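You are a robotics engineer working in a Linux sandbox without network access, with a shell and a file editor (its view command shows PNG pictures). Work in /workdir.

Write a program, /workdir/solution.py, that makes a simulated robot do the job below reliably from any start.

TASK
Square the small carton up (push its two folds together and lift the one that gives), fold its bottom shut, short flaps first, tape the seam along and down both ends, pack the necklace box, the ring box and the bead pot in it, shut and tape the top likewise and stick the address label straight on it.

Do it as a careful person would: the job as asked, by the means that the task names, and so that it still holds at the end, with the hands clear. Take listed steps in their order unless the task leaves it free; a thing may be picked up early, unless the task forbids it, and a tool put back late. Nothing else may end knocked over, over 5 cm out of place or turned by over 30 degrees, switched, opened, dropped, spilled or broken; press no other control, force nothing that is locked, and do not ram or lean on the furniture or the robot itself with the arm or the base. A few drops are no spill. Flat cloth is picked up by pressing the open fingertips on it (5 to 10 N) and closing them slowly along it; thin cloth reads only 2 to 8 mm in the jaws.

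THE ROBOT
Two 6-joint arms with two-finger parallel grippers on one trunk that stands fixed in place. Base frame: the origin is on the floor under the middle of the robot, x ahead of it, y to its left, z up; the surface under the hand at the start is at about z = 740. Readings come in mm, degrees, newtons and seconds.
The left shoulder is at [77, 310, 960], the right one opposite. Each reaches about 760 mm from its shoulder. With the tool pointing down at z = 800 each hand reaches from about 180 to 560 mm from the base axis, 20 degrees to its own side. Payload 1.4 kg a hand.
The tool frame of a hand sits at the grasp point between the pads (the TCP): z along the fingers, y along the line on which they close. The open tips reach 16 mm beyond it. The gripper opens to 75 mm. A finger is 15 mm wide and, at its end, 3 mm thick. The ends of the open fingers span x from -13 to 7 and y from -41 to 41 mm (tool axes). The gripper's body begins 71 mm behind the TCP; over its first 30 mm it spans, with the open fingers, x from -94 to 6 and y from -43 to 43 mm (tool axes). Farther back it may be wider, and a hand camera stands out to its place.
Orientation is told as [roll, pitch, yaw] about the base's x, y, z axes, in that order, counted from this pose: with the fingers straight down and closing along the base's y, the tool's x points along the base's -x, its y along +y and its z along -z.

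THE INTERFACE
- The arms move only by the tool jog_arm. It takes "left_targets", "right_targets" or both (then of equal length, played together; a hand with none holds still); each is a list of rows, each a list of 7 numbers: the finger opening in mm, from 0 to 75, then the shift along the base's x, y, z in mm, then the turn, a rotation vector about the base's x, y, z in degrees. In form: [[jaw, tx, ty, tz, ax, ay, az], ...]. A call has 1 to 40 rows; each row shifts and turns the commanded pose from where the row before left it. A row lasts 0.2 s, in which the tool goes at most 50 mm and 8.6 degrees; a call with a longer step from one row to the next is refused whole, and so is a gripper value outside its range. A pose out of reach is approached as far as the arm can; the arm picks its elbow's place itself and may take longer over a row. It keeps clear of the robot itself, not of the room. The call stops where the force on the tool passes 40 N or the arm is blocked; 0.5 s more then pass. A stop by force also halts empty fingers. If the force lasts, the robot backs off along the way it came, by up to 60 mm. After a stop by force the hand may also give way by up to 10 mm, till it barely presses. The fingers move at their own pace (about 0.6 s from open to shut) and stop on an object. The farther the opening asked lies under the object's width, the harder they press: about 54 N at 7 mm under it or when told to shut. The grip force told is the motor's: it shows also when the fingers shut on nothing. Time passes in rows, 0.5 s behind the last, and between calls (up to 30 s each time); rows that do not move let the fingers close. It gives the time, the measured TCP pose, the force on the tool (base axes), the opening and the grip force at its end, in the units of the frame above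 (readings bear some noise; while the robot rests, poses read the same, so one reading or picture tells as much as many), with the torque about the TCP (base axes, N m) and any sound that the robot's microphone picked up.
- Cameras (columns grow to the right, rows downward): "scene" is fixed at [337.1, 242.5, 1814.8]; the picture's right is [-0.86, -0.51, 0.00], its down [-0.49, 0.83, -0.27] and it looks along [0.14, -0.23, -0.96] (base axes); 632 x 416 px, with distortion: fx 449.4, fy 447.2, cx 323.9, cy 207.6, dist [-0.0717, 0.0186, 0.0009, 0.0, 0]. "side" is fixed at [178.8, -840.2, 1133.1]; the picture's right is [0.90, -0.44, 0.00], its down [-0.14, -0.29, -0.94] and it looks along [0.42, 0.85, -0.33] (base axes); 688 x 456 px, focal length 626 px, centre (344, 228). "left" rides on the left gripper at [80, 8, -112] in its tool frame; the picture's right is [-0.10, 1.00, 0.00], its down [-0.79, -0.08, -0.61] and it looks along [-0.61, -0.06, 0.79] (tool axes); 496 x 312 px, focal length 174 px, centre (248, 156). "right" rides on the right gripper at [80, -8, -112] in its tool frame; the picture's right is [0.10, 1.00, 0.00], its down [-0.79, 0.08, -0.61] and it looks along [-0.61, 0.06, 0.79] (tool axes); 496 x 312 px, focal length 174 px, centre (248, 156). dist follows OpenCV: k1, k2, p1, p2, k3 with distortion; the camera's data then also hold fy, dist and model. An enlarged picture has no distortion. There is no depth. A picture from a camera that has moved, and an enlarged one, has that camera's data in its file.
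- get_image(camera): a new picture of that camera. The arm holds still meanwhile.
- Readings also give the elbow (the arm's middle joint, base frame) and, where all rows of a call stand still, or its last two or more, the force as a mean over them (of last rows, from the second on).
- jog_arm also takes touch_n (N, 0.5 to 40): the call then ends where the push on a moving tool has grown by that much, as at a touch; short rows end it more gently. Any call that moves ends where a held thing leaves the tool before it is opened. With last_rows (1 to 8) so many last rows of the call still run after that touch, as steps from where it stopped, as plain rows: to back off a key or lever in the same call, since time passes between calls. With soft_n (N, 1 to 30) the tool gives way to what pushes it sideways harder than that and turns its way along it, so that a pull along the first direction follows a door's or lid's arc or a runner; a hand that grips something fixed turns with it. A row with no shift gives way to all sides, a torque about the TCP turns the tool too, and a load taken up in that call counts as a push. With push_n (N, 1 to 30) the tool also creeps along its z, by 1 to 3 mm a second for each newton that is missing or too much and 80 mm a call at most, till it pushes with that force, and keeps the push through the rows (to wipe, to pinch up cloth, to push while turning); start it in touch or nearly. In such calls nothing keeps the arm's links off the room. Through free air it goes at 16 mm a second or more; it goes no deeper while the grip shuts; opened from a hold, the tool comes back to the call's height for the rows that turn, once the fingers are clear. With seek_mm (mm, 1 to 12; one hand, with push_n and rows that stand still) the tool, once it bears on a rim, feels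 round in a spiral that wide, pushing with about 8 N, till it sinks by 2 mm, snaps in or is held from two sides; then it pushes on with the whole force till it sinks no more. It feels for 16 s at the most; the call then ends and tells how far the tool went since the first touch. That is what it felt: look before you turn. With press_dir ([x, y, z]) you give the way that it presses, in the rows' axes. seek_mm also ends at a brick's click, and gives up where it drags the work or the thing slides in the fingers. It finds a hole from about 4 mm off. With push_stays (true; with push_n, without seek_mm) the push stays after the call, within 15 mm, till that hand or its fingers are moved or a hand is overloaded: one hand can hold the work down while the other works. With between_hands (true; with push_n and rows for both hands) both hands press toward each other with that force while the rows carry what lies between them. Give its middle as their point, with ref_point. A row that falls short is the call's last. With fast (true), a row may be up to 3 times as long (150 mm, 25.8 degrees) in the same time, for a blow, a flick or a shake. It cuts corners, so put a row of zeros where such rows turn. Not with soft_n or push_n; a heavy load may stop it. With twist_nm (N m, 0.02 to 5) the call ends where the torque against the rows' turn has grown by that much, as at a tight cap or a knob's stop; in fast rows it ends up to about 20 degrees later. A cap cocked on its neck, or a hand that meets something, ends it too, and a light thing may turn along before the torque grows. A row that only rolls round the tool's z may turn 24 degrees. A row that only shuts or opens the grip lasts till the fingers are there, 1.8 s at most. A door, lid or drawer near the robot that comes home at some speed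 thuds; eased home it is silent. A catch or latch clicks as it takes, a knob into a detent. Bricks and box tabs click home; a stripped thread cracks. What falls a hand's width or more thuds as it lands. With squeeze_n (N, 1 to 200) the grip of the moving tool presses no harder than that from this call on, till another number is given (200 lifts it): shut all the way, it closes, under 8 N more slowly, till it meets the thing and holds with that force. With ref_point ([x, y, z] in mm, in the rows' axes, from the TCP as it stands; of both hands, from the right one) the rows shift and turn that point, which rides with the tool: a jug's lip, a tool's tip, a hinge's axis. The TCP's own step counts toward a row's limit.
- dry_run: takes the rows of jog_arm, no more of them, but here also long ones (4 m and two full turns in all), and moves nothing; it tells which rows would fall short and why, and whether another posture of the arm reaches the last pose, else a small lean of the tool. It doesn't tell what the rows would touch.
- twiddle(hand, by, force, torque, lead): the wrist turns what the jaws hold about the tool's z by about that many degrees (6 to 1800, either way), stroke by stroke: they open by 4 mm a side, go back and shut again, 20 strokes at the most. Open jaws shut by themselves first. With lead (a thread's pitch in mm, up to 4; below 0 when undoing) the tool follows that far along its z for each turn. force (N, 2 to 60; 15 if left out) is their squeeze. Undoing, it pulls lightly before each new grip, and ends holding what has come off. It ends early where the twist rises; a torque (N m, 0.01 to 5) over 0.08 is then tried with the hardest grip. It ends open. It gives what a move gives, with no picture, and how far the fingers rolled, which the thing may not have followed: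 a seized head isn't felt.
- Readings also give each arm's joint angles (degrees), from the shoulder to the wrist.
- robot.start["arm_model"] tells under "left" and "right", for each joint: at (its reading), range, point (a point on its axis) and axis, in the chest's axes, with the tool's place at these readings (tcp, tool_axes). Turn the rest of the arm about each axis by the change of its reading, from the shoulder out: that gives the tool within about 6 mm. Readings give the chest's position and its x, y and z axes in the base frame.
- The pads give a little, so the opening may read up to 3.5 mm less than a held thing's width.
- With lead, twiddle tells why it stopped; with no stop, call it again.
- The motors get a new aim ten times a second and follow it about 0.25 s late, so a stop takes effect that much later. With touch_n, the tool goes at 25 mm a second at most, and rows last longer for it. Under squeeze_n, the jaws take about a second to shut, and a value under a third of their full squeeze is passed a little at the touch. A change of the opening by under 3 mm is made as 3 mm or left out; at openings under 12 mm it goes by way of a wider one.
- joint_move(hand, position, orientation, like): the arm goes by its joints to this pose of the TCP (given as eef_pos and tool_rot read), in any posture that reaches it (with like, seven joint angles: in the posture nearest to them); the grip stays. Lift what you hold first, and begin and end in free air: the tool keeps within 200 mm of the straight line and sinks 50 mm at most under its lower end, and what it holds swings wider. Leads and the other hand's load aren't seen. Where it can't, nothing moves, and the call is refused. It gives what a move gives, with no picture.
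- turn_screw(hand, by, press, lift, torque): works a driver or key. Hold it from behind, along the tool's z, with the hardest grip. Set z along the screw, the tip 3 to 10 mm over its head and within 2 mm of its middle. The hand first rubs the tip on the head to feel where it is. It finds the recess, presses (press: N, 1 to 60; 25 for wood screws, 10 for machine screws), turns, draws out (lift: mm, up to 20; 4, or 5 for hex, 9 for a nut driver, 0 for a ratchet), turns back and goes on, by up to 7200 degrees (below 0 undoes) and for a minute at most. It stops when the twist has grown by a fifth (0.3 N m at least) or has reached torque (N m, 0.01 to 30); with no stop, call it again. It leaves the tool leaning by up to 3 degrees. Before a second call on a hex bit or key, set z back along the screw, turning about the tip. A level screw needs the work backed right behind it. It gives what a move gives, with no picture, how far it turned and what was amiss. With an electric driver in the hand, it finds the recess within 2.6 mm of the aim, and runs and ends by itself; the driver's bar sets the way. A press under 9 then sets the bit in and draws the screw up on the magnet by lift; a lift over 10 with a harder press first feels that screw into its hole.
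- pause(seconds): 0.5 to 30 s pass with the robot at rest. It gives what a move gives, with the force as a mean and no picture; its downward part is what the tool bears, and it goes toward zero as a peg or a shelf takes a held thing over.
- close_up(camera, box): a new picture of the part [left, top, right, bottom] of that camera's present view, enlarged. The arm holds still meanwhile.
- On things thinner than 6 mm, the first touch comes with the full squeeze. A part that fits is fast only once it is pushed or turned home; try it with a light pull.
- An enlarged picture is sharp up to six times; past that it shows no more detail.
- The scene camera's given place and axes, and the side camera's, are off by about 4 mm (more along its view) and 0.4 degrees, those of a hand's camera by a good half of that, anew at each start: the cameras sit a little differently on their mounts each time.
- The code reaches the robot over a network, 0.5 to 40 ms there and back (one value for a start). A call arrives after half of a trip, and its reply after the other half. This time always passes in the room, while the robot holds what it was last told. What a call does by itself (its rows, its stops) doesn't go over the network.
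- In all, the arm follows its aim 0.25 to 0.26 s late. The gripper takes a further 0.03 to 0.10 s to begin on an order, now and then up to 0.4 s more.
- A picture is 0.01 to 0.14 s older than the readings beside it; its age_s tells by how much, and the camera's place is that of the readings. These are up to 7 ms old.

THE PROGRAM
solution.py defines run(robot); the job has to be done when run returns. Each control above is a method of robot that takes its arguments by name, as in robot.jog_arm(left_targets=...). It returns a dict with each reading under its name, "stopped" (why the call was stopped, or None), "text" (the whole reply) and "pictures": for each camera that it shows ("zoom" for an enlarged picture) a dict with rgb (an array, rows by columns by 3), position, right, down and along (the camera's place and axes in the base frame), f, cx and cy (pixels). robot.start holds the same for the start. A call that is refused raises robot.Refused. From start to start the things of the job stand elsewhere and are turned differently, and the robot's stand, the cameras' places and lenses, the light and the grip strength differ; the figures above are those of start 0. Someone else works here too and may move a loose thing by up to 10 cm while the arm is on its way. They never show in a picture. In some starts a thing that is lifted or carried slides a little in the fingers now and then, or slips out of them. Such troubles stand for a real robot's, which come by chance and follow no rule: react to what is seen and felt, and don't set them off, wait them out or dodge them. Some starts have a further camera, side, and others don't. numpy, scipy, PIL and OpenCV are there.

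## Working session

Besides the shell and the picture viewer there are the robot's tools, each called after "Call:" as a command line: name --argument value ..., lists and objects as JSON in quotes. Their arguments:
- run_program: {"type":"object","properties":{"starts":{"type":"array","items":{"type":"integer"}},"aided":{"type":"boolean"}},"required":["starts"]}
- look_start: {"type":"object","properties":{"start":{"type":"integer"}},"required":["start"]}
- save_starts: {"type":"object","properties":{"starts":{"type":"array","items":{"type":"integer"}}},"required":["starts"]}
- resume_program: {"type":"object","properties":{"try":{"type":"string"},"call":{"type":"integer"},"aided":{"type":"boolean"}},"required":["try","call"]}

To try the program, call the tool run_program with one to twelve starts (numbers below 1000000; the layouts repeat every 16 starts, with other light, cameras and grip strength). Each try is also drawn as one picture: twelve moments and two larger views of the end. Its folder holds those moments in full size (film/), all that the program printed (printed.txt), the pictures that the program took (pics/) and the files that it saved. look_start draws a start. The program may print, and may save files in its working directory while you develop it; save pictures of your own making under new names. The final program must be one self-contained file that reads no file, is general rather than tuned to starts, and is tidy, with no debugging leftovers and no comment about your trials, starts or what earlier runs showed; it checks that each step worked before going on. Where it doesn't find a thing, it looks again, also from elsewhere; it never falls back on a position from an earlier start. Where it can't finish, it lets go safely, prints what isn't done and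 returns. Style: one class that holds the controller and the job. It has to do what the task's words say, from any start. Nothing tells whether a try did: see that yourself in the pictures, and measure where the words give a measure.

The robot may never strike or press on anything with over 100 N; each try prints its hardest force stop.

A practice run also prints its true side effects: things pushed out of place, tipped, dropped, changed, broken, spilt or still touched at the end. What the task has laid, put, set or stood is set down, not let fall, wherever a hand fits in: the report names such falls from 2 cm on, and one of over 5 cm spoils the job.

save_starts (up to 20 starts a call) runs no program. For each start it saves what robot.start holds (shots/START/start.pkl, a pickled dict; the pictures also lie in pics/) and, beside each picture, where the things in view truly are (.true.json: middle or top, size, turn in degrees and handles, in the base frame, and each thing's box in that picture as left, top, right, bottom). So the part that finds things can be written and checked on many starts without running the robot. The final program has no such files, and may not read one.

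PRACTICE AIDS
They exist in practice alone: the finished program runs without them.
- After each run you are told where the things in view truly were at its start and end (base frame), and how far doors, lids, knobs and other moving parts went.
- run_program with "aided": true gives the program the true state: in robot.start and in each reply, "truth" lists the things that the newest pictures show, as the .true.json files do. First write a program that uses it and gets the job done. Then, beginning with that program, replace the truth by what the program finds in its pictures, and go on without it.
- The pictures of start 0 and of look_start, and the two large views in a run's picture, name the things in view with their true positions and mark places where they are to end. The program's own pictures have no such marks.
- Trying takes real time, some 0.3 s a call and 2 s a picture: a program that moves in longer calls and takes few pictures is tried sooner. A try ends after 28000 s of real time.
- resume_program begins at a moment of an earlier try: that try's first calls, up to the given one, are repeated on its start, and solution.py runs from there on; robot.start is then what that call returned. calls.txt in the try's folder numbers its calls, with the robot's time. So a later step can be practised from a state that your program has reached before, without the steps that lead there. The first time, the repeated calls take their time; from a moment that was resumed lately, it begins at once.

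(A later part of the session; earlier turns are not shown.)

```bash
cd /workdir; cat src/30_goods.py src/40_square.py
```

```text
    # ---------------------------------------------------------------- handling the goods

    def grips(self, hand, name, pose, depth, tilts=range(-40, 41, 8), offsets=(0,)):
        """The ways to grip one of the goods, the best first, each with how much room it leaves."""
        _, width, height = size_of(name, pose)
        depth = 28 if pose[3] else min(depth, height - 7)
        others = self.others(name, "flat carton" * bool(pose[3]))
        found = []
        for yaw, tilt, offset in product(pose[2] + np.arange(0, 360, period_of(name, pose)), tilts, offsets):
            point = vec(*pose[:2], TABLE + height - depth) - level(yaw) * offset * (not pose[3])
            way = touch(point, grasp_axes(level(yaw), tilt), width + 20)
            ways = [way._replace(p=way.p + Z * up) for up in (0, 30, 70)]
            free = min(self.ease(hand, ways, others), min(self.hand_points(hand, *way[:3])[:, 2]) - TABLE + 2)
            found.append((min(free, 6) + 0.2 * min(self.ease(hand, ways), 20) - 0.03 * abs(tilt) - 0.08 * abs(offset), free, way))
        return [grip[1:] for grip in sorted(found, key=lambda grip: -grip[0])]

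    def pick(self, hand, name, plan):
        """Grip one of the goods where it is seen and lift it a little; plan(pose) gives the grip and what is to follow."""
        for _ in range(6):
            way = plan(self.poses[name])[0]
            self.travel(hand, way._replace(p=way.p + Z * 70, jaw=75))
            if not self.is_there(hand, name, 15):
                continue
            pose = self.poses[name]
            way, sequel = plan(pose)
            if norm(way.p + Z * 70 - self.way[hand].p) > 15 or norm(turn_vector(way.R @ self.way[hand].R.T)) > 20:
                continue
            self.go(hand, way._replace(p=way.p + Z * 55))
            miss = self.settle(hand, way._replace(p=way.p + Z * 35))
            if not self.is_there(hand, name, 12):
                continue
            self.go(hand, way._replace(p=way.p + miss), speed=80, rest=1)
            self.go(hand, self.shifted(hand, jaw=0), rest=5, squeeze_n=15)
            if np.abs(self.width(hand) + 1 - size_of(name, pose)).min() < 4:
                self.take(hand, name, pose)
                self.go(hand, self.shifted(hand, Z * 12), speed=60)
                return sequel
            self.let_go(hand, 75)
            self.go(hand, self.shifted(hand, Z * 70))
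        raise Trouble(f"the {name} can't be gripped")

    def take(self, hand, name, pose):
        """Note that a hand holds a thing that it has gripped on the table."""
        p, R = self.pose(hand)
        self.know(name, pose)
        self.held[hand] = (np.vstack([corners(block) for block in self.things[name]]) - p) @ R
        self.taken[hand] = name, pose, self.way[hand]
        self.know(name, None)

    def shift(self, name, spots):
        """Carry one of the goods to the first spot, of those that spots(pose) gives, that suits."""
        others = self.others(name)

        def plan(hand, pose):
            grips, goals = self.grips(hand, name, pose, 22, offsets=(0, 30, -30)[:3 if name == "necklace box" else 1]), spots(pose)
            for need, (free, grip) in product((5, 1), grips[:6]):
                for goal in goals if free >= need else ():
                    T = turn(Z, goal[2] - pose[2])
                    way = Way(vec(*goal[:2], 0) + T @ (grip.p - vec(*pose[:2], 0)), T @ grip.R, grip.jaw - 4, NONE, NONE)
                    if self.ease(hand, [way, way._replace(p=way.p + Z * 70)], others) > need:
                        return grip, (goal, way._replace(jaw=0))
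            raise Trouble(f"there is no way to move the {name}")

        hand = max(SIDE, key=lambda hand: min(self.grips(hand, name, self.poses[name], 19)[0][0], 6 if hand == "left" else 5))
        self.park(OTHER[hand])
        self.set_down(hand, name, *self.pick(hand, name, lambda pose: plan(hand, pose)))

    def set_down(self, hand, name, pose, way):
        self.travel(hand, way._replace(p=way.p + Z * 14), upright=True)
        self.go(hand, way._replace(p=way.p + self.settle(hand, way._replace(p=way.p + Z * 8)), force=-Z), speed=30, rest=1)
        self.let_go(hand, min(self.width(hand) + 17, 75))
        self.know(name, pose)
        self.go(hand, self.shifted(hand, Z * 70))

    def let_go(self, hand, jaw):
        self.go(hand, self.shifted(hand, jaw=jaw), rest=3, squeeze_n=200)
        self.held[hand] = np.zeros((0, 3))
        self.taken.pop(hand, None)

    def vacant(self, name, pose, margin):
        """Whether a thing would stand well on the table and apart from all other things."""
        block = around(np.vstack(KINDS[name].shape(pose)), pose[2])
        points = block.p + grid(np.linspace(-1, 1, 7), (-1, 0, 1), (-1,)) * block.half @ block.R.T + Z * 4
        return min(map(self.inland, points)) > 12 and self.gap(points, self.others(name)) > margin

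    def shared_spots(self, name, pose):
        """Free spots that both hands reach."""
        goals = [vec(*goal, pose[3]) for goal in grid(range(300, 481, 20), range(-20, 121, 20), pose[2] + np.arange(-90, 91, 30))]
        goals.sort(key=lambda goal: norm((goal[:3] - (380, 35, pose[2])) * vec(1, 1, 0.2)))
        return [goal for goal in goals if self.vacant(name, goal, 25)]

    @staticmethod
    def in_zone(zone, name, pose):
        return outside(zone, around(np.vstack(KINDS[name].shape(pose)), pose[2])) < 25

    def in_the_way(self, zone, but=None):
        """Those of the goods that stand close to some points on the table."""
        return [name for name in GOODS if name != but and name in self.poses and self.in_zone(zone, name, self.poses[name])]

    def clear_away(self, zone, but=None):
        """Put the goods aside that are in the way; what the left hand doesn't reach, the right one brings nearer to it."""
        wide = grown(zone, 6)
        for _ in range(7):
            if not self.in_the_way(zone, but):
                return
            name = max(self.in_the_way(zone, but), key=lambda name: self.grips("left", name, self.poses[name], 19)[0][0])

            def spots(pose):
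                goals = [vec(*goal, pose[3]) for goal in grid(range(300, 560, 20), range(100, 460, 20), pose[2] + vec(0, -45, 45))]
                goals.sort(key=lambda goal: norm((goal - pose)[:3] * vec(1, 1, 0.3)) + 0.5 * norm(goal[:2] - (330, 120)))
                goals = [goal for goal in goals if self.vacant(name, goal, 15) and not self.in_zone(wide, name, goal)]
                goals.sort(key=lambda goal: not self.vacant(name, goal, 32))
                return goals + self.shared_spots(name, pose)

            self.shift(name, spots)
        raise Trouble("the goods can't be put aside")

    # ---------------------------------------------------------------- squaring the carton up

    @staticmethod
    def flat_points(pose):
        return placed([grid(np.linspace(-102, 242, 13), np.linspace(-122, 122, 9), (8,))], *pose)[0]

    @staticmethod
    def folds(pose, swings, slope=35.5):
        """The ways of squaring up: fingertips at the near fold, one at the far fold, and that fold between two of them.

        The tips slope so that, with one corner on the table, another one meets the fold between its two walls."""
        seam, Q = level(pose[2]), turn(Z, pose[2] + 90)
        R = Q @ turn(Z, -swings[1]) @ turn(X, slope) @ DOWN @ turn(Z, -58)
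        heel, upper = vec(7, -40.5, 16), vec(7, 37.5, 16)
        near, aside = vec(*pose[:2], TABLE) - seam * 112 - Q[:, 0] * 16, Q[:, 0] * (Q[:, 0] @ R @ (NIB - upper) - 20)

        def stop(along=0.0, down=0.0, up=0.0, lean=35, back=0.0):
            tool = Q @ turn(Z, swings[0]) @ turn(X, -lean) @ DOWN
            return touch(near + Z * (up + 3.5) - seam * back, tool, 0, seam * along - Z * down, vec(0, -3, 16))

        def edge(force=0.0, down=0.0, up=0.0, back=0.0):
            span = aside + seam * np.sqrt(341 ** 2 - up ** 2) + Z * (up + R[2] @ (NIB - heel))
            return touch(near + span + seam * back, R, 75, -unit(span) * force - Z * down, NIB)

        def notch(angle, along=0.0, down=0.0, off=NONE):
            span = aside + seam * (204 + 140 * cos(angle) + 12 * max(0, -cos(angle) / sin(angle)))
            way = touch(near + span + off + Z * (7 + 140 * sin(angle) - R[2] @ (upper - NIB)), R, 75, -unit(span) * along, NIB)
            return way._replace(force=way.force - Z * down, torque=way.torque + touch(NONE, R, 75, -Z * down, upper).torque)

        return stop, edge, notch

    def swings(self, pose, need):
        """How far each hand has to swing round its fold to square a carton up there; None if one of them can't."""
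        def ease(hand, swing):
            stop, edge, notch = self.folds(pose, (swing, swing))
            ways = {"left": [stop(), stop(up=60), *(stop(lean=48, up=up, back=0.65 * up) for up in (0, 25, 50))],
                    "right": [edge(back=24), edge(up=50, back=24), notch(65), notch(135)]}
            return self.ease(hand, ways[hand], FIXED)

        found = [next((swing for swing in options if ease(hand, swing) > need), None)
                 for hand, options in (("left", (0, 10, 20)), ("right", range(16, 49, 8)))]
        return None if None in found else found

    def work_place(self):
        """Poses through which the flat carton can slide to a place where both hands can square it up."""
        start = self.poses["flat carton"]
        goals = sorted(grid(range(430, 501, 10), range(-210, -69, 10), range(-92, -67, 4)),
                       key=lambda goal: norm((goal - (456, -140, -84)) * vec(1, 0.6, 2)))
        first = self.gap(self.flat_points(start), FIXED)
        for need, goal in [(3.5, start)] * bool((np.abs(start - (460, -140, -81)) <= (35, 70, 13)).all()) + list(product((8, 6, 4), goals)):
            if self.gap(self.flat_points(goal), FIXED) < 2 * need or not self.swings(goal, need):
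                continue
            for detour in sorted(grid((-50, 0, 50), (-50, 0, 50), (0,)), key=norm):
                path = [start + (goal - start) * s + detour * sin(180 * s) for s in np.linspace(0, 1, 13)]
                if all(self.gap(self.flat_points(pose), FIXED) > min(first - 1, 8) for pose in path):
                    return path
        raise Trouble("there is no room to square the carton up")

    def drag(self, path, pull):
        """Slide the flat carton through some poses, with the fingertips of both hands pressed on it."""
        half = path[len(path) // 2]
        towards = turn(Z, -half[2]) @ unit(vec(60, 300, 0) - vec(*half[:2], 0) - 70 * level(half[2]))
        lines, tools = {}, {}
        for hand, side in SIDE.items():
            spot = vec(70, 0, 0) + side * 100 * towards
            lines[hand] = [placed([spot + Z * np.interp(spot[0], (-100, 40), (6, 11))], *pose)[0] for pose in path]
            facing = unit(vec(60, 300 * side, 0) - lines[hand][0] * vec(1, 1, 0))
            tools[hand] = self.reaching(hand, [*lines[hand], lines[hand][0] + Z * 60, lines[hand][-1] + Z * 60], grasp_axes(facing, -8))

        def ways(k, up=0.0, press=0.0, pull=0.0):
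            return [touch(line[k] + Z * up, tools[hand], 0, unit(line[max(k, 1)] - line[max(k, 1) - 1] + Z * 1e-3) * pull - Z * press)
                    for hand, line in lines.items()]

        self.approach(*ways(0, 60))
        self.move(*ways(0, 12), speed=100)
        self.move(*ways(0, 0, 6), speed=30, rest=1)
        self.move(*zip(*[ways(k, 0, 6, pull) for k in range(len(path))]), speed=70, rest=1)
        self.move(*zip(ways(-1, 0, 4), ways(-1, 4), ways(-1, 60)), speed=100)
        self.know("flat carton", path[-1])

    def make_room(self):
        """Put the goods out of the way and slide the flat carton to the place of work."""
        for attempt in range(6):
            path = self.work_place()
            goal = path[-1]
            zone = [self.flat_points(pose) for pose in path[::2]] + placed([grid((-190, -150, -110), range(-80, 81, 20), (8,))], *goal)
            self.clear_away(np.vstack([*zone, WORK]))
            self.park("left")
            self.measure_flat()
            if norm(self.poses["flat carton"] - path[0]) > 8:
                continue
            if norm(goal - path[0]) < 4:
                return
            strokes = int(abs(goal[2] - path[0][2]) / 45) + 1
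            self.drag(path[:int(np.ceil(12 / strokes)) + 1], 2.4 + 0.4 * attempt)
            self.park("left", "right")
            self.measure_flat(); log('dragged', path[0], goal, self.poses["flat carton"])
        raise Trouble("the flat carton can't be slid into place")

    def square_up(self):
        """Push the carton's two folds together, harder and harder, and lift the one that gives."""
        self.make_room()
        pose = self.poses["flat carton"]
        stop, edge, notch = self.folds(pose, self.swings(pose, 6) or self.swings(pose, 2))

        def span():
            return norm(self.tip("left") - self.tip("right", NIB))

        self.approach(stop(up=60), edge(up=50, back=24))
        self.move(stop(up=8), edge(up=8, back=24), speed=100, rest=1)
        self.move(stop(0, 6), edge(0, 2.5, back=24), speed=25)
        self.move([stop(3, 6), stop(7, 6), stop(7, 6)], [edge(7, 2), edge(10), edge(10, up=25)], speed=35, rest=1)
        flat = span(); log('flat', flat)
        if abs(flat - 337) > 10:
            raise Trouble("the folds weren't caught")
        self.know("carton", (*pose[:2] - 2 * level(pose[2])[:2], pose[2], 90, 9, 0, 0, 0, 0, 0))
        for force in (23, 28, 33):
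            self.move(stop(0.8 * force, 6), edge(force, up=28), speed=60, rest=2)
            self.move([stop(11, 6), stop(7, 6)], [edge(15, up=52), notch(45, 8, 1)], speed=80, rest=1); log('span', force, span())
            if flat - span() > 9:
                break
        if not 9 < flat - span() < 45:
            raise Trouble("the fold didn't give")
        self.bend_over(stop, notch, level(pose[2]))

    def reopen(self):
        """Square up a carton that has sunk back part of the way."""
        x, y, yaw, _, skewed = self.poses["carton"][:5]
        seam = level(yaw)
        pose = vec(x, y, yaw) - (72 * sin(skewed) + 4) * seam
        stop, _, notch = self.folds(pose, self.swings(pose, 2) or (0, 24))
        self.approach(stop(up=60), notch(90 - skewed, off=Z * 4 + seam * 45))
        self.move([stop(up=8), stop(0, 6)], [notch(90 - skewed, off=seam * gap) for gap in (30, 15)], speed=60, rest=1)
        self.move([stop(3, 6), stop(7, 6)], [notch(90 - skewed, 3), notch(max(90 - skewed, 45), 8, 1)], speed=50, rest=1)
        self.expect(x=pose[0], y=pose[1], skewed=9)
        self.bend_over(stop, notch, seam)

    def bend_over(self, stop, notch, seam):
        """Bend the walls so far past upright that they spring back to about square."""
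        self.move([stop(4, 6, lean=lean) for lean in (38, 44, 48)], [notch(*step) for step in ((65, 5, 3), (88, 3.5, 5), (105, 2, 7))], speed=45)
        self.go("left", [stop(lean=48), stop(lean=48, up=160, back=104)])
        self.go("right", [notch(120, 0.5, 7), notch(135, 0, 7)], speed=80, rest=2)
        self.go("right", [notch(120, 0, 2), notch(105, 0, 1), notch(90), notch(78, off=Z * 4), notch(78, off=Z * 60 + seam * 25)], speed=70)
```

```bash
cd /workdir; cat src/50_carton.py src/55_pack.py
```

```text
    # ---------------------------------------------------------------- handling the opened carton

    def frame(self):
        """The point on the table under the carton's middle, the seam's direction, and the direction across it."""
        x, y, yaw = self.poses["carton"][:3]
        return vec(x, y, TABLE), level(yaw), level(yaw + 90)

    def expect(self, **changes):
        """Note what a step should have changed on the carton."""
        names = ("x", "y", "yaw", "tilt", "skewed", "left", "right", "near", "far", "lower")
        self.know("carton", [changes.get(name, value) for name, value in zip(names, self.poses["carton"])])

    def unfolded(self):
        """The upper flaps that are still to be folded, in their order."""
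        return [name for name, (k, folded) in FLAPS.items() if self.poses["carton"][k] < folded]

    def with_flaps(self, view, pose):
        """The standing carton's pose, with those upper flaps corrected whose edges are not where they should be."""
        steps = np.hypot(*[cv2.morphologyEx(tone, cv2.MORPH_GRADIENT, np.ones((3, 3))) for tone in (view.light, 2 * view.red)])
        evidence, pose = (ramp(steps, 0, 0.2) - 0.5) * view.free, pose.copy()
        for name, (k, folded) in reversed(FLAPS.items()):
            if (self.seams, name) not in self.creased or name in SIDE and pose[7:9].max() > 15:
                continue
            angles = np.arange(-8, 97 if k < 7 else 61, 4)
            scores = vec(*[evidence[carton_edges(view, (*pose[:k], angle, *pose[k + 1:]))].sum() for angle in angles])
            expected, doubt = (angles >= folded, 5) if pose[k] >= folded else (np.abs(angles - pose[k]) < 9, 60)
            if scores.max() > scores[expected].max() + doubt:
                pose[k] = angles[scores.argmax()]
        return pose

    def measure(self):
        """Measure the carton with the scene camera; of the states that it may be in, take the one that fits best."""
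        expected = self.poses["carton"]
        view = self.overview(vec(*expected[:2], TABLE + 100), 700)

        def match(guess, within=170):
            spread = (12, 12, 5, 0, 2 if self.seams or guess[6] > 45 else 8)
            return self.locate("carton", [view], guess, within, spread, turns=30, but=("flat carton",))

        pose, misfit = match(expected)
        shut = 90 * bool(self.seams)
        others = []
        if self.former is not None and np.abs(self.former - expected)[[3, 9]].max() > 45:
            others += [match(self.former)]
        if misfit > 0.1:
            others += [match((*expected[:3], 90, 0, *[shut] * 4, 0)), match((*expected[:3], 0, 0, 0, 0, 0, 0, shut))]
        for other, worse in others:
            if worse < misfit - 0.015:
                log('   other', other, round(worse, 3), 'against', pose, round(misfit, 3))
                pose, misfit = other, worse
        if "flat carton" in self.poses:
            flat, worse = self.locate("flat carton", [view], self.poses["flat carton"], 130, turns=30, but=("carton",))
            self.know("flat carton", flat if worse < misfit else None)
            if worse < misfit:
                return self.know("carton", None)
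        if not pose[3] and pose[7] < 80 and ((seen := self.with_flaps(view, pose)) != pose).any():
            log('   flaps', seen, 'against', pose)
            pose, misfit = match(seen, 0)
        self.misfit = misfit
        if misfit > 0.3:
            raise Trouble("the carton isn't seen in any state that it should be in")
        self.know("carton", pose)

    def stand(self):
        """Pinch a long flap and stand the carton at its place; one that lies on its side is tipped on to its far end."""
        x, y, yaw, tilt, skewed = self.poses["carton"][:5]
        goal, lower = FOLDING[bool(self.seams)], 90 * bool(self.seams)
        skews = (skewed, 0) if self.seams else (-skewed if tilt else skewed, -18)        # a standing carton springs back further

        def pinch(slant, share=0.0, jaw=0.0, back=0.0, up=0.0):
            angle, skew = 90 - tilt * (1 - share), np.interp(share, (0, 1), skews)
            *place, course = vec(x, y, yaw) + (goal - (x, y, yaw)) * share
            seam, across = level(course), level(course + 90)
            middle = vec(*place, TABLE + up + 73 * cos(angle) + (52 + 70 * cos(lower)) * sin(angle))
            flap = -across * (102 + back) + Z * (72 * cos(skew) + 0.1 * back) - seam * (30 + 72 * sin(skew))
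            R = turn(-seam, angle + slant * (1 - share)) @ axes(cos(60) * across + sin(60) * seam, across)
            return touch(middle + turn(-seam, angle) @ flap, R, jaw, at=vec(0, 0, 12))

        slants = range(15, 37, 3) if tilt else (0, -8, 8)
        pinch = partial(pinch, max(slants, key=lambda slant: min(self.ease("left", [pinch(slant), pinch(slant, back=50)]), 7)))
        self.travel("left", pinch(0, 50, 50))
        self.confirm()
        self.go("left", pinch(0, 50), speed=100, rest=1)
        self.go("left", pinch(0), rest=4)
        if self.width("left") < 1:
            raise Trouble("the flap wasn't caught")
        self.go("left", [pinch(share, up=np.interp(share, (0, 0.2, 1), (10, 25, 20))) for share in np.linspace(0, 1, 7)], speed=120)
        self.go("left", pinch(1)._replace(force=-2 * Z), speed=30, rest=2)
        self.expect(x=goal[0], y=goal[1], yaw=goal[2], tilt=0, skewed=skews[1], left=0, right=0, near=0, far=-3, lower=lower)
        self.go("left", pinch(1, 50), rest=2)
        self.go("left", pinch(1, 50, 70))

    def rim(self):
        """The middle of the carton's upper face, once that is shut."""
        return self.frame()[0] + Z * (106.5 + 69 * cos(self.poses["carton"][-1]))

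    def fold_short(self, hand):
        """Fold the short flap on a hand's side in, so far that it stays there; the other hand backs the opposite wall."""
        middle, seam, across = self.rim() - Z * 7, *self.frame()[1:]
        other, inward = OTHER[hand], seam * SIDE[hand]
        hinge = (seam * 101.7 + across * 14) * SIDE[hand]
        tools = {"left": axes(turn(seam, 20) @ (seam * sin(30) - Z * cos(30)), -across),
                 "right": axes(turn(seam, 32) @ (-seam * sin(3) - Z * cos(3)), -across)}

        def ways(angle, force=0.0, gap=0.0, up=0.0):
            along, onto = inward * sin(angle) + Z * cos(angle), inward * cos(angle) - Z * sin(angle)
            level_force = force * max(cos(angle), 0)
            fold = touch(middle - hinge + along * (59 if force else 55) - onto * 3 + Z * up, tools[hand], 36,
                         onto * force - Z * 0.3 * level_force, vec(0, -18 * np.sign(tools[hand][:, 1] @ inward), 16))
            back = touch(middle + hinge + inward * (5 + gap) + Z * (1.3 * up - 14), tools[other], 0, -inward * level_force)
            return (fold, back) if hand == "left" else (back, fold)

        self.approach(*ways(-15, gap=18, up=60))
        self.move(*ways(-15, gap=18), speed=100, rest=1)
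        self.creased.add((self.seams, hand))
        steps = ((0, 1), (10, 3.5), (20, 5.5), (30, 6), (45, 6), (60, 6), (75, 6), (90, 6), (105, 5), (118, 5), (129, 6))
        self.move(*zip(*[ways(*step) for step in steps]), speed=40, rest=1)
        if self.strayed(hand):
            raise Trouble("the flap isn't felt under the finger")
        self.expect(skewed=0, **{hand: 70})
        self.move(*zip(*[ways(angle, gap=12) for angle in (120, 100, 80, 60, 40)], ways(30, gap=12, up=50)), speed=80)

    def fold_long(self, name):
        """Pinch the far or the near long flap and fold it; the right hand keeps the short ones under the first."""
        middle, seam, across = self.rim(), *self.frame()[1:]
        side, start = 1 if name == "far" else -1, max(self.poses["carton"][FLAPS[name][0]], 0)

        def hold(up, along=55, roll=0, down=0.0, aside=12):
            R = turn(across, roll) @ axes(turn(seam, 33) @ -Z, -across)
            return touch(middle + seam * along - across * aside + Z * up, R, 75, -Z * down, vec(0, 39 * np.sign(R[:, 1] @ seam), 16))

        def pinch(angle, jaw=0.0, down=0.0, twist=0.0, back=0.0):
            T, forward = turn(seam, side * angle), -Z * cos(72) + seam * sin(72)
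            point = middle - Z * 3.5 + side * across * 70 - seam * 82 + T @ (Z * 54 + side * across * 2 - forward * back)
            way = touch(point, T @ axes(forward, -Z), jaw, -Z * down, at=vec(0, 0, 12))
            return way._replace(torque=way.torque + side * seam * twist)

        def bend(*steps, **options):
            self.go("left", [pinch(max(angle, start), 0, *push) for angle, *push in steps], speed=60, spin=30, **options)
            log('bend', steps[-1], self.width("left"), self.pose("left")[0] - self.way["left"].p, turn_vector(self.pose("left")[1] @ self.way["left"].R.T))
            if not 1 < self.width("left") < 4.5 or self.strayed("left"):
                raise Trouble("the flap is jammed or has slipped out")

        self.approach(pinch(start, 45, back=60), hold(110) if side == 1 else self.way["right"])
        self.go("left", pinch(start, 45), speed=100, rest=1)
        self.go("left", pinch(start), rest=3)
        if self.width("left") < 1:
            raise Trouble("the flap wasn't caught")
        self.creased.add((self.seams, name))
        if side == 1:       # one finger takes the right flap down, and only then can the other one reach over the left flap
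            bend((0, 4.5))
            self.go("right", [hold(45, roll=22), hold(0, 54, 22, 2), hold(0, 38, 22, 1)], speed=70)
            along = 38 - np.clip((self.tip("right") - self.way["right"].p - self.way["right"].R @ TIP) @ seam, 0, 12)
            self.go("right", [hold(0, along, 22, 1), hold(-4, along, 8), hold(-10, 38)], speed=70)
        bend((0, 7), (15, 7, 0.3), (30, 5, 0.15))
        bend((45, 5))
        if side == 1:
            self.go("right", hold(110, 39, aside=30))
            self.park("right")
        bend((60, 5), (84, 4.5), rest=2)
        self.expect(left=85, right=85, **{name: 38})
        self.go("left", [pinch(60, 0, 3), pinch(42)])
        self.go("left", pinch(42, 34), rest=1)
        self.go("left", pinch(42, 34, back=45))

    def carry(self, path, force):
        """Press two fingertips on the carton's ends and take the axle between them through some points, each with a yaw."""
        body = np.vstack(hand_parts(0)) - TIP
        body = body[body[:, 2] < 0] / norm(body[body[:, 2] < 0])[:, None]

        def way(hand, R, point, yaw, gap=0.0, force=0.0):
            inward, R = level(yaw) * SIDE[hand], turn(Z, yaw) @ R
            return touch(point - inward * (103.5 + gap), R, 0, inward * force, max(TIPS, key=lambda at: inward @ R @ at))

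        def tool(hand):
            def slope(R):           # by how many degrees the hand keeps off the wall
                return -np.degrees((SIDE[hand] * body @ R[0]).max())

            def merit(R):
                ways = [way(hand, R, *path[k], 20) for k in (0, 2, -1)]
                low = min(self.hand_points(hand, *way[:3])[:, 2].min() for way in ways) - TABLE
                return min(self.ease(hand, ways, self.others("carton")), low - 8, slope(R))

            options = [axes(level(90 - 90 * SIDE[hand] + swing) * cos(pitch) - Z * sin(pitch), Z) @ turn(Z, roll)
                       for swing, pitch, roll in product(range(-60, 31, 6), (15, 25, 35, 45), range(0, 360, 15))]
            return max((R for R in options if slope(R) > 4), key=merit)

        tools = {hand: tool(hand) for hand in SIDE}

        def ways(*where):
            return [way(hand, R, *where) for hand, R in tools.items()]

        self.approach(*ways(*path[0], 22))
        self.move(*ways(*path[0], 8), speed=80)
        self.move(*ways(*path[0], 0, force), speed=30, rest=1)
        self.move(*zip(*[ways(*step, 0, force) for step in path]), speed=50, rest=1)
        self.move(*zip(ways(*path[-1]), ways(*path[-1], 22)), speed=70)

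    def slide(self, goal):
        """Slide the standing carton to a place."""
        height = self.rim()[2] - 55
        self.carry([(vec(x, y, height) - 25 * level(yaw + 90), yaw) for x, y, yaw in np.linspace(self.poses["carton"][:3], goal, 5)], 5)
        self.expect(x=goal[0], y=goal[1], yaw=goal[2])

    def roll_over(self):
        """Lift the carton, which stands on its open flaps, by an axle near its front, and let it swing down on its back."""
        middle, _, across = self.frame()
        yaw = self.poses["carton"][2]
        path = ((-43, 120), (-43, 150), (-43, 190), (-35, 188), (-10, 177), (20, 163), (45, 148), (60, 132), (65, 113))
        self.carry([(middle + across * forward + Z * up, yaw) for forward, up in path], 8)
        self.know("carton", (*(middle + across * 70)[:2], yaw, 90, 0, 90, 90, 90, 90, 0))

    def pack(self, name):
        """Set one of the goods on the carton's floor with the right hand; the left one brings it within reach."""
        stow = GOODS[name]

        def grip(pose):
            return self.grips("right", name, pose, stow.depth, (stow.tilt,), (stow.offset,))[0]

        def plan(pose):
            room, way = grip(pose)
            if room < 1:
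                raise Trouble(f"the {name} is out of reach")
            return way, way.p + way.R @ TIP - vec(*pose[:2], TABLE)

        def spots(pose):
            return [goal for goal in self.shared_spots(name, pose)[:90] if grip(goal)[0] > 8]

        if grip(self.poses[name])[0] < 4:
            if len(spots(self.poses[name])) < 8:
                self.clear_away(HANDOVER, but=name)
            self.shift(name, spots)
        self.park("left")
        height = self.pick("right", name, plan)[2]
        middle, seam, across = self.frame()
        along = stow.along - stow.side * stow.offset

        def way(up, aside, lean, jaw=0.0):
            point = middle + seam * along + across * aside + Z * (8 + height + up)
            return touch(point, grasp_axes(stow.side * seam, stow.tilt, stow.side * lean), jaw)

        path = ((192, 8, 16), (140, 8, 10), (90, 0.3 * stow.across, 2), (38, 0.4 * stow.across, 0),
                *((up, stow.across, stow.lean) for up in (33, 8)))
        self.travel("right", way(*path[0]), upright=True)
        self.confirm()
        for _ in range(3):
            self.go("right", [way(*step) for step in path[2:]] if _ else [way(*step) for step in path], speed=70, rest=1)
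            self.go("right", way(0, *path[-1][1:])._replace(force=-Z), speed=30, rest=1)
            miss = self.tip("right") - self.way["right"].p - self.way["right"].R @ TIP; log('down', along, miss @ np.column_stack([seam, across, Z]), self.read['right_ft_force'])
            if miss[2] < 9:
                break
            self.go("right", [way(*step) for step in path[:1:-1]], speed=70)
            along -= 6 * np.sign(miss @ seam)           # the hand sits on a flap's edge, and its fingers swing to that side
        else:
            raise Trouble(f"the {name} doesn't get down to the carton's floor")
        jaw = self.width("right") + 10
        self.let_go("right", jaw)
        self.go("right", [way(*step, jaw) for step in path[::-1]], speed=90)
        if not self.packed_in(name):
            raise Trouble(f"the {name} isn't seen in the carton")

    def packed_in(self, name):
        """Look into the carton for one of the goods, and note it if it is there."""
        x, y, yaw = self.poses["carton"][:3]
        kind, stow = KINDS[name], GOODS[name]
        view = self.look_at("right", vec(x, y, TABLE + 40), 300, heights=(82, 88))
        floor, mouth = placed([grid((-100, 100), (-70, 70), (z,)) for z in (8, 175)], x, y, yaw)

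        def shape(pose, name=name):
            return [part + Z * 8 for part in KINDS[name].shape(pose)]

        others = [grown(part, 3) for other, pose in self.packed.items() for part in shape(pose, other)]
        known = view.free & (silhouette(view, [mouth]) > 0) & (silhouette(view, others) == 0)
        sight = view, kind.colour(view) * (1 - card_colour(view)), known
        place = placed([vec(stow.along, stow.across, 0)], x, y, yaw)[0][:2]
        guesses = [search(sight, shape, (*place, yaw, tilt), yaw + np.arange(-45, 46 + tilt, 15), [floor]) for tilt in (0, 90)]
        pose, _, misfit = min((fit([sight], shape, guess, (12, 12, 6)) for guess in guesses), key=lambda found: found[2])
        log('inside', name, (pose[:3] - (x, y, yaw)) @ turn(Z, yaw), pose[3], misfit)
        if misfit < 0.5:
            self.packed[name] = pose
        return misfit < 0.5

    def recover(self, name):
        """Find a thing that has slipped out of the hand: in the open carton, or else on the table."""
        if not (name in GOODS and self.seams and self.poses["carton"][-1] and self.packed_in(name)):
            self.park("right")
            self.hunt(name)
```

```bash
cd /workdir; cat src/60_tape.py src/70_label.py
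```

```text
    # ---------------------------------------------------------------- the tape gun
    # Its frame lies in the roller: x forward, y along the roller, z up as it is used. A grip is the tool's pose in it.

    @staticmethod
    def gun_frame(pose, up=0.0):
        """The frame of the gun that lies on its side."""
        Q = turn(Z, pose[2])
        return vec(*pose[:2], TABLE + 29 + up) + Q @ vec(142, -52, 0), np.column_stack([Q[:, 0], -Z, Q[:, 1]])

    @staticmethod
    def gun_grip(slant, side):
        """A grip across the handle, with the camera on the roll's side (1) or away from it (-1)."""
        return vec(-192, 9, 30), axes(vec(sin(slant), cos(slant), 0), side * X)

    @staticmethod
    def gun_way(grip, roller, G, push=NONE, weight=4.7, jaw=0.0):
        """The way that brings the gun's frame to a pose, bears its weight and pushes with the roller."""
        p = roller + G @ grip[0]
        torque = np.cross(roller - p, push) + np.cross(roller + G @ vec(-130, 0, 45) - p, weight * Z)
        return Way(p, G @ grip[1], jaw, push + weight * Z, torque / 1000)

    def gun_ease(self, grip, *poses):
        return self.ease("right", [self.gun_way(grip, *self.gun_frame(pose, up), jaw=55) for pose in poses for up in (0, 70)],
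                         self.others("tape gun"))

    def gun_ready(self, pose, need=4):
        """Whether the gun would lie out of the carton's way, and so that it can be taken up for taping."""
        return pose[1] < -482 - 7 * need and self.gun_ease(self.gun_grip(*TAPING_GRIP), pose) > need

    def ready_place(self, home):
        """Such a pose that is near the gun's own place."""
        changes = sorted(grid((0, -25, -50, 25), range(-175, 51, 25), range(-90, 91, 5)), key=norm)
        return next((home + change for change in changes if self.gun_ready(home + change, 9)), home)

    def lift_gun(self, plan):
        """Grip the gun where it is seen and lift it; plan(pose) gives the grip and the pose to lay it down in."""
        for _ in range(6):
            pose = self.poses["tape gun"]
            self.travel("right", self.gun_way(plan(pose)[0], *self.gun_frame(pose, 80), weight=0, jaw=75))
            if not self.is_there("right", "tape gun", 15):
                continue
            pose = self.poses["tape gun"]
            grip, goal = plan(pose)
            way = self.gun_way(grip, *self.gun_frame(pose), weight=0, jaw=55)
            if norm(turn_vector(way.R @ self.way["right"].R.T)) > 25:
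                continue
            miss = self.settle("right", way._replace(p=way.p + Z * 45))
            if not self.is_there("right", "tape gun", 12):
                continue
            self.go("right", way._replace(p=way.p + miss), speed=80, rest=1)
            self.go("right", self.shifted("right", jaw=0), rest=4)
            if abs(self.width("right") - 22) < 4:
                (roller, G), (p, R) = self.gun_frame(pose), self.pose("right")
                self.grip = (p - roller) @ G, G.T @ R
                self.gun_home = pose if self.gun_home is None else self.gun_home
                self.take("right", "tape gun", pose)
                self.go("right", self.gun_way(self.grip, *self.gun_frame(pose, 30)), speed=60)
                return goal
            self.let_go("right", 55)
            self.go("right", self.shifted("right", Z * 80))
        raise Trouble("the tape gun can't be gripped")

    def lay_gun(self, pose):
        self.travel("right", self.gun_way(self.grip, *self.gun_frame(pose, 30)))
        self.go("right", self.gun_way(self.grip, *self.gun_frame(pose, 10)), speed=60)
        self.go("right", self.gun_way(self.grip, *self.gun_frame(pose), weight=1), speed=25, rest=1)
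        self.let_go("right", 55)
        self.know("tape gun", pose)
        self.go("right", self.shifted("right", Z * 80))

    def move_gun(self, place):
        """Lay the gun down in the pose that place(home) gives, or turned as far towards it as the wrist allows."""
        def plan(pose):
            goal = place(pose if self.gun_home is None else self.gun_home)
            grips = [self.gun_grip(slant, side) for side, slant in product((-1, 1), (20, 30, 10, 40, 0, -20))]
            for need, short in product((7, 2), sorted(range(-160, 181, 20), key=abs)):
                for grip in grips:
                    if self.gun_ease(grip, pose) > need and self.gun_ease(grip, goal + Z * short) > need:
                        return grip, goal + Z * short
            raise Trouble("the tape gun is out of reach")

        self.lay_gun(self.lift_gun(plan))

    def take_gun(self):
        """Take the gun up as it is held for taping; gives where it lay."""
        def plan(pose):
            if not self.gun_ready(pose, 1):
                raise Trouble("the tape gun has been moved")
            return self.gun_grip(*TAPING_GRIP), pose

        return self.lift_gun(plan)

    def tape_seam(self):
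        """Lay the tape up the right end, along the seam and down the left end, while the left hand holds the carton."""
        middle, seam, across = self.rim(), *self.frame()[1:]
        aside = 0.0

        def gun(along, up, pitch, push=0.0, down=0.0):
            G = np.column_stack([seam * cos(pitch) - Z * sin(pitch), across, seam * sin(pitch) + Z * cos(pitch)])
            return self.gun_way(self.grip, middle + seam * along + across * aside + Z * up, G, seam * push - Z * down)

        def run(*step, left=None, speed=40):
            """Move the gun; gives where the roller has got to, and steers it back to the seam."""
            nonlocal aside
            self.move(left, gun(*step), speed=speed, rest=1)
            p, R = self.pose("right")
            along, off, up = (p - R @ self.grip[1].T @ self.grip[0] - middle) @ np.column_stack([seam, across, Z])
            aside = np.clip(aside - 0.4 * off, -10, 10); self.note_tape(f'{vec(*step)} {aside:.1f}', vec(along, off, up))
            return along, up

        def hold(up, jaw, down=0.0, brace=0.0, off=0.0, lean=0.0):
            R = turn(seam, -lean) @ axes(seam * sin(41) - Z * cos(41), -seam)
            return touch(middle + seam * 10 + across * off + Z * up, R, jaw, seam * brace - Z * down)

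        def beside(up, down=0.0, brace=0.0):
            R = turn(seam, -44) @ turn(across, -28) @ turn(Z, -21) @ axes(-Z, -seam)
            return touch(middle - seam * 28 + across * 52 + Z * up, R, 0, seam * brace - Z * down)

        self.approach(hold(85, 75, off=11, lean=14), gun(155, -46, 92))
        self.go("left", [hold(59, 75, off=11, lean=14), hold(59, 75, lean=14), hold(46, 75),      # one finger outside each flap
                         hold(20, 75, 6), hold(12, 50, 8), hold(0, 40, 15)], speed=50, rest=2)
        run(135, -46, 92)
        run(122, -46, 92)
        run(115.5, -46, 92, speed=25)
        run(115.5, -46, 92, -5, left=hold(0, 40, 15, 2))
        wall = run(115.5, -18, 90, -5, -1)[0]
        for up, push in ((-11, 3.5), (-5, 3), *((up, 2.5) for up in range(0, 33, 4))):
            reached = run(wall, up, 88, -push, -1, left=hold(0, 40, 15, 0.4 * push))[0]
            if reached < wall - 16:
                break
        aside = 0.0
        run(min(reached, wall - 20), 12, 88, -1, 4, left=hold(0, 40, 15, 1))
        run(60, 12, 88, -1, 8)
        self.go("left", [hold(0, 40), hold(30, 40), beside(30)], speed=100)
        self.go("left", [beside(5), beside(0, 14)], speed=40, rest=1)
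        for along, pitch in ((30, 79), (0, 70), (-30, 59), (-55, 50)):
            run(along, 12, pitch, -1, 9)
        reached, top = run(-74, 12, 36, -1, 7)
        for along in range(-82, -140, -5):
            reached, up = run(along, 12, 36, -1, 6 if reached > -92 else 4.5)
            if up < top - 9:
                break
        aside = 0.0
        run(-115.5, -12, 36, 1.5, 1)
        run(-115.5, -14, 36, 6.5, 1, left=beside(0, 14, -2.5))
        run(-115.5, -29, 38, 6.5, 1)
        run(-115.5, -44, 42, 6.5, 1)
        run(-115.5, -44, 55, 5, 1)
        run(-115.5, -44, 55, left=beside(0, 14))
        run(-145, -44, 55)
        self.go("left", [beside(0), beside(40)], speed=100)
        self.expect(left=90, right=90, near=90, far=90)
        self.park("left")

    def tape(self):
        """Tape the seam that is up, and look whether the tape lies along all of it and down both ends."""
        pose = self.take_gun()
        self.tape_seam()
        self.lay_gun(pose)
        self.park("right")
        self.measure()
        middle, seam, across = self.rim(), *self.frame()[1:]

        def taped(view, line):
            """Tape is redder than the card beside it, or brighter where it shines."""
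            sheet = line[:, None] + across * vec(-56, -48, -8, 0, 8, 48, 56)[:, None]
            red, light = (np.median(tone[:, 2:5], axis=1) - np.median(tone[:, (0, 1, 5, 6)], axis=1)
                          for tone in (sample(view, view.red, sheet), sample(view, view.light, sheet)))
            log('tape', ((red + 0.25 * np.maximum(light, 0)) * 100).round().astype(int))
            return (red + 0.25 * np.maximum(light, 0) < 0.03).sum() < 2

        whole = taped(self.overview(middle, 330), middle + seam * np.arange(-96, 97, 8)[:, None])
        for hand, side in SIDE.items():
            edge = middle - side * seam * 104
            view = self.look_at(hand, edge - Z * 30, 200, lambda way: 3 * side * (way.p + way.R @ LENS) @ seam, heights=(15, 25, 35, 45))
            whole &= taped(view, edge - Z * np.arange(9, 31, 3)[:, None])
            self.park(hand)
        if not whole:
            raise Trouble("the tape doesn't cover the seam and both ends")
        self.seams += 1

    # ---------------------------------------------------------------- the label
    # It is pinched by its overhanging end; a pinch is how far the hand swings off its length, and the camera's side.

    @staticmethod
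    def label_way(point, yaw, pinch, pitch, jaw=0.0):
        """The way that holds the label at a point, heading for yaw and sloping down along its length."""
        swing, side = pinch
        return touch(point, turn(level(yaw + 90), pitch) @ axes(level(yaw + swing), side * level(yaw + swing + 90)), jaw)

    def find_label(self):
        """Measure the label on its feeder; it heads away from its overhanging end."""
        feeder = self.poses["feeder"]
        point = vec(*feeder[:2], LABEL_HEIGHT)
        for look in (partial(self.overview, point, 330), partial(self.look_at, "left", point, 230)):
            pose, misfit = self.locate("label", [look()], feeder, 130, but=("feeder",))
            if misfit < 0.2:
                self.know("label", pose)
                return vec(*pose[:2], LABEL_HEIGHT), nearest(pose[2], heading(feeder - pose), 180)
        raise Trouble("the label isn't seen on its feeder")

    def label_plan(self, middle, yaw):
        """The ways that pinch the label, its pinch and how much room these and the sticking on leave."""
        def ways(pinch, pitch):
            forward = level(yaw + pinch[0])
            R = turn(np.cross(Z, forward), pitch) @ self.label_way(NONE, yaw, pinch, 0).R
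            point = middle - level(yaw) * 31 - level(yaw + 90) * 10 * sin(pinch[0])
            return [touch(point + offset, R, jaw) for offset, jaw in
                    ((Z * 25 - forward * 45, 36), (-forward * 34, 36), (NONE, 36), (Z * 15 - level(yaw) * 8, 0), (Z * 70 - level(yaw) * 20, 0))]

        def room(pinch, pitch):
            lying = [self.label_way(self.label_spot(-33) + Z * up, self.poses["carton"][2], pinch, 25) for up in (5, 60)]
            return min(self.ease("left", ways(pinch, pitch), self.others("feeder", "label")), self.ease("left", lying, FIXED),
                       self.gap(self.hand_points("left", *ways(pinch, pitch)[2][:3]), ["feeder"]) + 5)

        options = product(product(range(-70, -9, 10), (1, -1)), (20, 30, 40))
        pinch, pitch = max(options, key=lambda option: min(room(*option), 8) - 0.03 * abs(option[0][0]) - 0.06 * option[1])
        return ways(pinch, pitch), pinch, room(pinch, pitch)

    def label_spot(self, along):
        """A point on the middle line of the label's place, which is on the far long flap."""
        _, seam, across = self.frame()
        return self.rim() + seam * along + across * 35

    def take_label(self):
        """Pinch the label and peel it off its feeder."""
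        ways, self.pinch, room = self.label_plan(*self.find_label())
        if room < 7.5 and not self.stands_at(self.rolling):
            self.slide(self.rolling)
            self.review()
            ways, self.pinch, room = self.label_plan(*self.find_label())
        if room < 2:
            raise Trouble("the label can't be reached")
        self.travel("left", ways[0])
        self.know("label", None)
        miss = self.settle("left", ways[1])
        ways = [way._replace(p=way.p + miss) for way in ways[2:]]
        self.go("left", ways[0], speed=50, rest=1)
        self.go("left", ways[0]._replace(jaw=0), rest=4)
        flat = self.label_way(NONE, 0, self.pinch, 0)
        self.held["left"] = (grid((-15, 30, 78), (-32, 32), (-10, 0)) - flat.p) @ flat.R
        self.go("left", ways[1:], speed=35, rest=1)

    def stick_label(self):
        """Lay the label on the carton, along its seam, and press it on with the right hand."""
        if not len(self.held["left"]):
            self.take_label()
        yaw, across = self.poses["carton"][2], self.frame()[2]
        miss, askew = NONE, 0.0

        def hanging(pose):          # the label from the fingertips on
            return [vec(*pose[:2], self.tip("left")[2]) + grid((0, 76), (-30, 30), (0,)) @ turn(Y, 32).T @ turn(Z, pose[2]).T]

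        def lay(along, up, jaw=0.0):
            return self.label_way(self.label_spot(along) - miss + Z * up, yaw - askew, self.pinch, 25, jaw)

        def press(along, aside, up=0.0, force=0.0):
            return touch(self.label_spot(along) + across * aside + Z * up, grasp_axes(-across, -22), 30, -Z * force)

        def dab(*spots):
            for spot in spots:
                self.go("right", [self.shifted("right", Z * 12), press(*spot, 12), press(*spot, 3)], speed=80)
                self.go("right", press(*spot, 0, 7), speed=40, rest=3)

        self.travel("left", lay(-20, 75))
        view = self.overview(self.label_spot(0) + Z * 50, 380)
        pose, _, misfit = fit([self.sight(view, "label", ("feeder", "carton"))], hanging, (*self.tip("left")[:2], yaw), (8, 8, 5))
        if misfit > 0.3:
            self.let_go("left", 30)
            raise Trouble("the label isn't in the hand")
        self.confirm(view)
        miss, askew = (vec(*pose[:2], 0) - self.tip("left")) * vec(1, 1, 0), pose[2] - yaw; self.trace_label('fit', miss, askew, misfit)
        miss = miss - self.settle("left", lay(-20, 55))
        self.go("left", [lay(-20, 40), lay(-27, 25), lay(-33, 6)], speed=30, rest=1)
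        self.travel("right", press(24, 0, 50))
        dab((24, 0))
        self.go("left", lay(-33, 12, 12), speed=30, rest=2)
        self.held["left"] = np.zeros((0, 3))
        self.go("left", [lay(-58, 14, 12), lay(-90, 40, 12)], speed=25); self.trace_label('away')
        self.park("left")
        dab(*product((8, 24), (-15, 15)), *product((-8, -24), (15, -15)))
        self.go("right", self.shifted("right", Z * 60))
        self.park("right")
        self.measure()
        self.labelled = self.label_stuck()
        if not self.labelled:
            raise Trouble("the label isn't seen to lie straight on the carton")

    def label_stuck(self):
        middle, yaw = self.label_spot(0), self.poses["carton"][2]
        sight = self.sight(self.overview(middle, 330), "label", ("feeder", "carton"))
        pose, _, misfit = fit([sight], lambda pose: [part + Z * (middle[2] - LABEL_HEIGHT) for part in KINDS["label"].shape(pose)],
                              (*middle[:2], yaw), (12, 12, 6)); log('label', pose - (*middle[:2], yaw), misfit); self.trace_label('end')
        return misfit < 0.2 and abs(pose[2] - yaw) < 6
```

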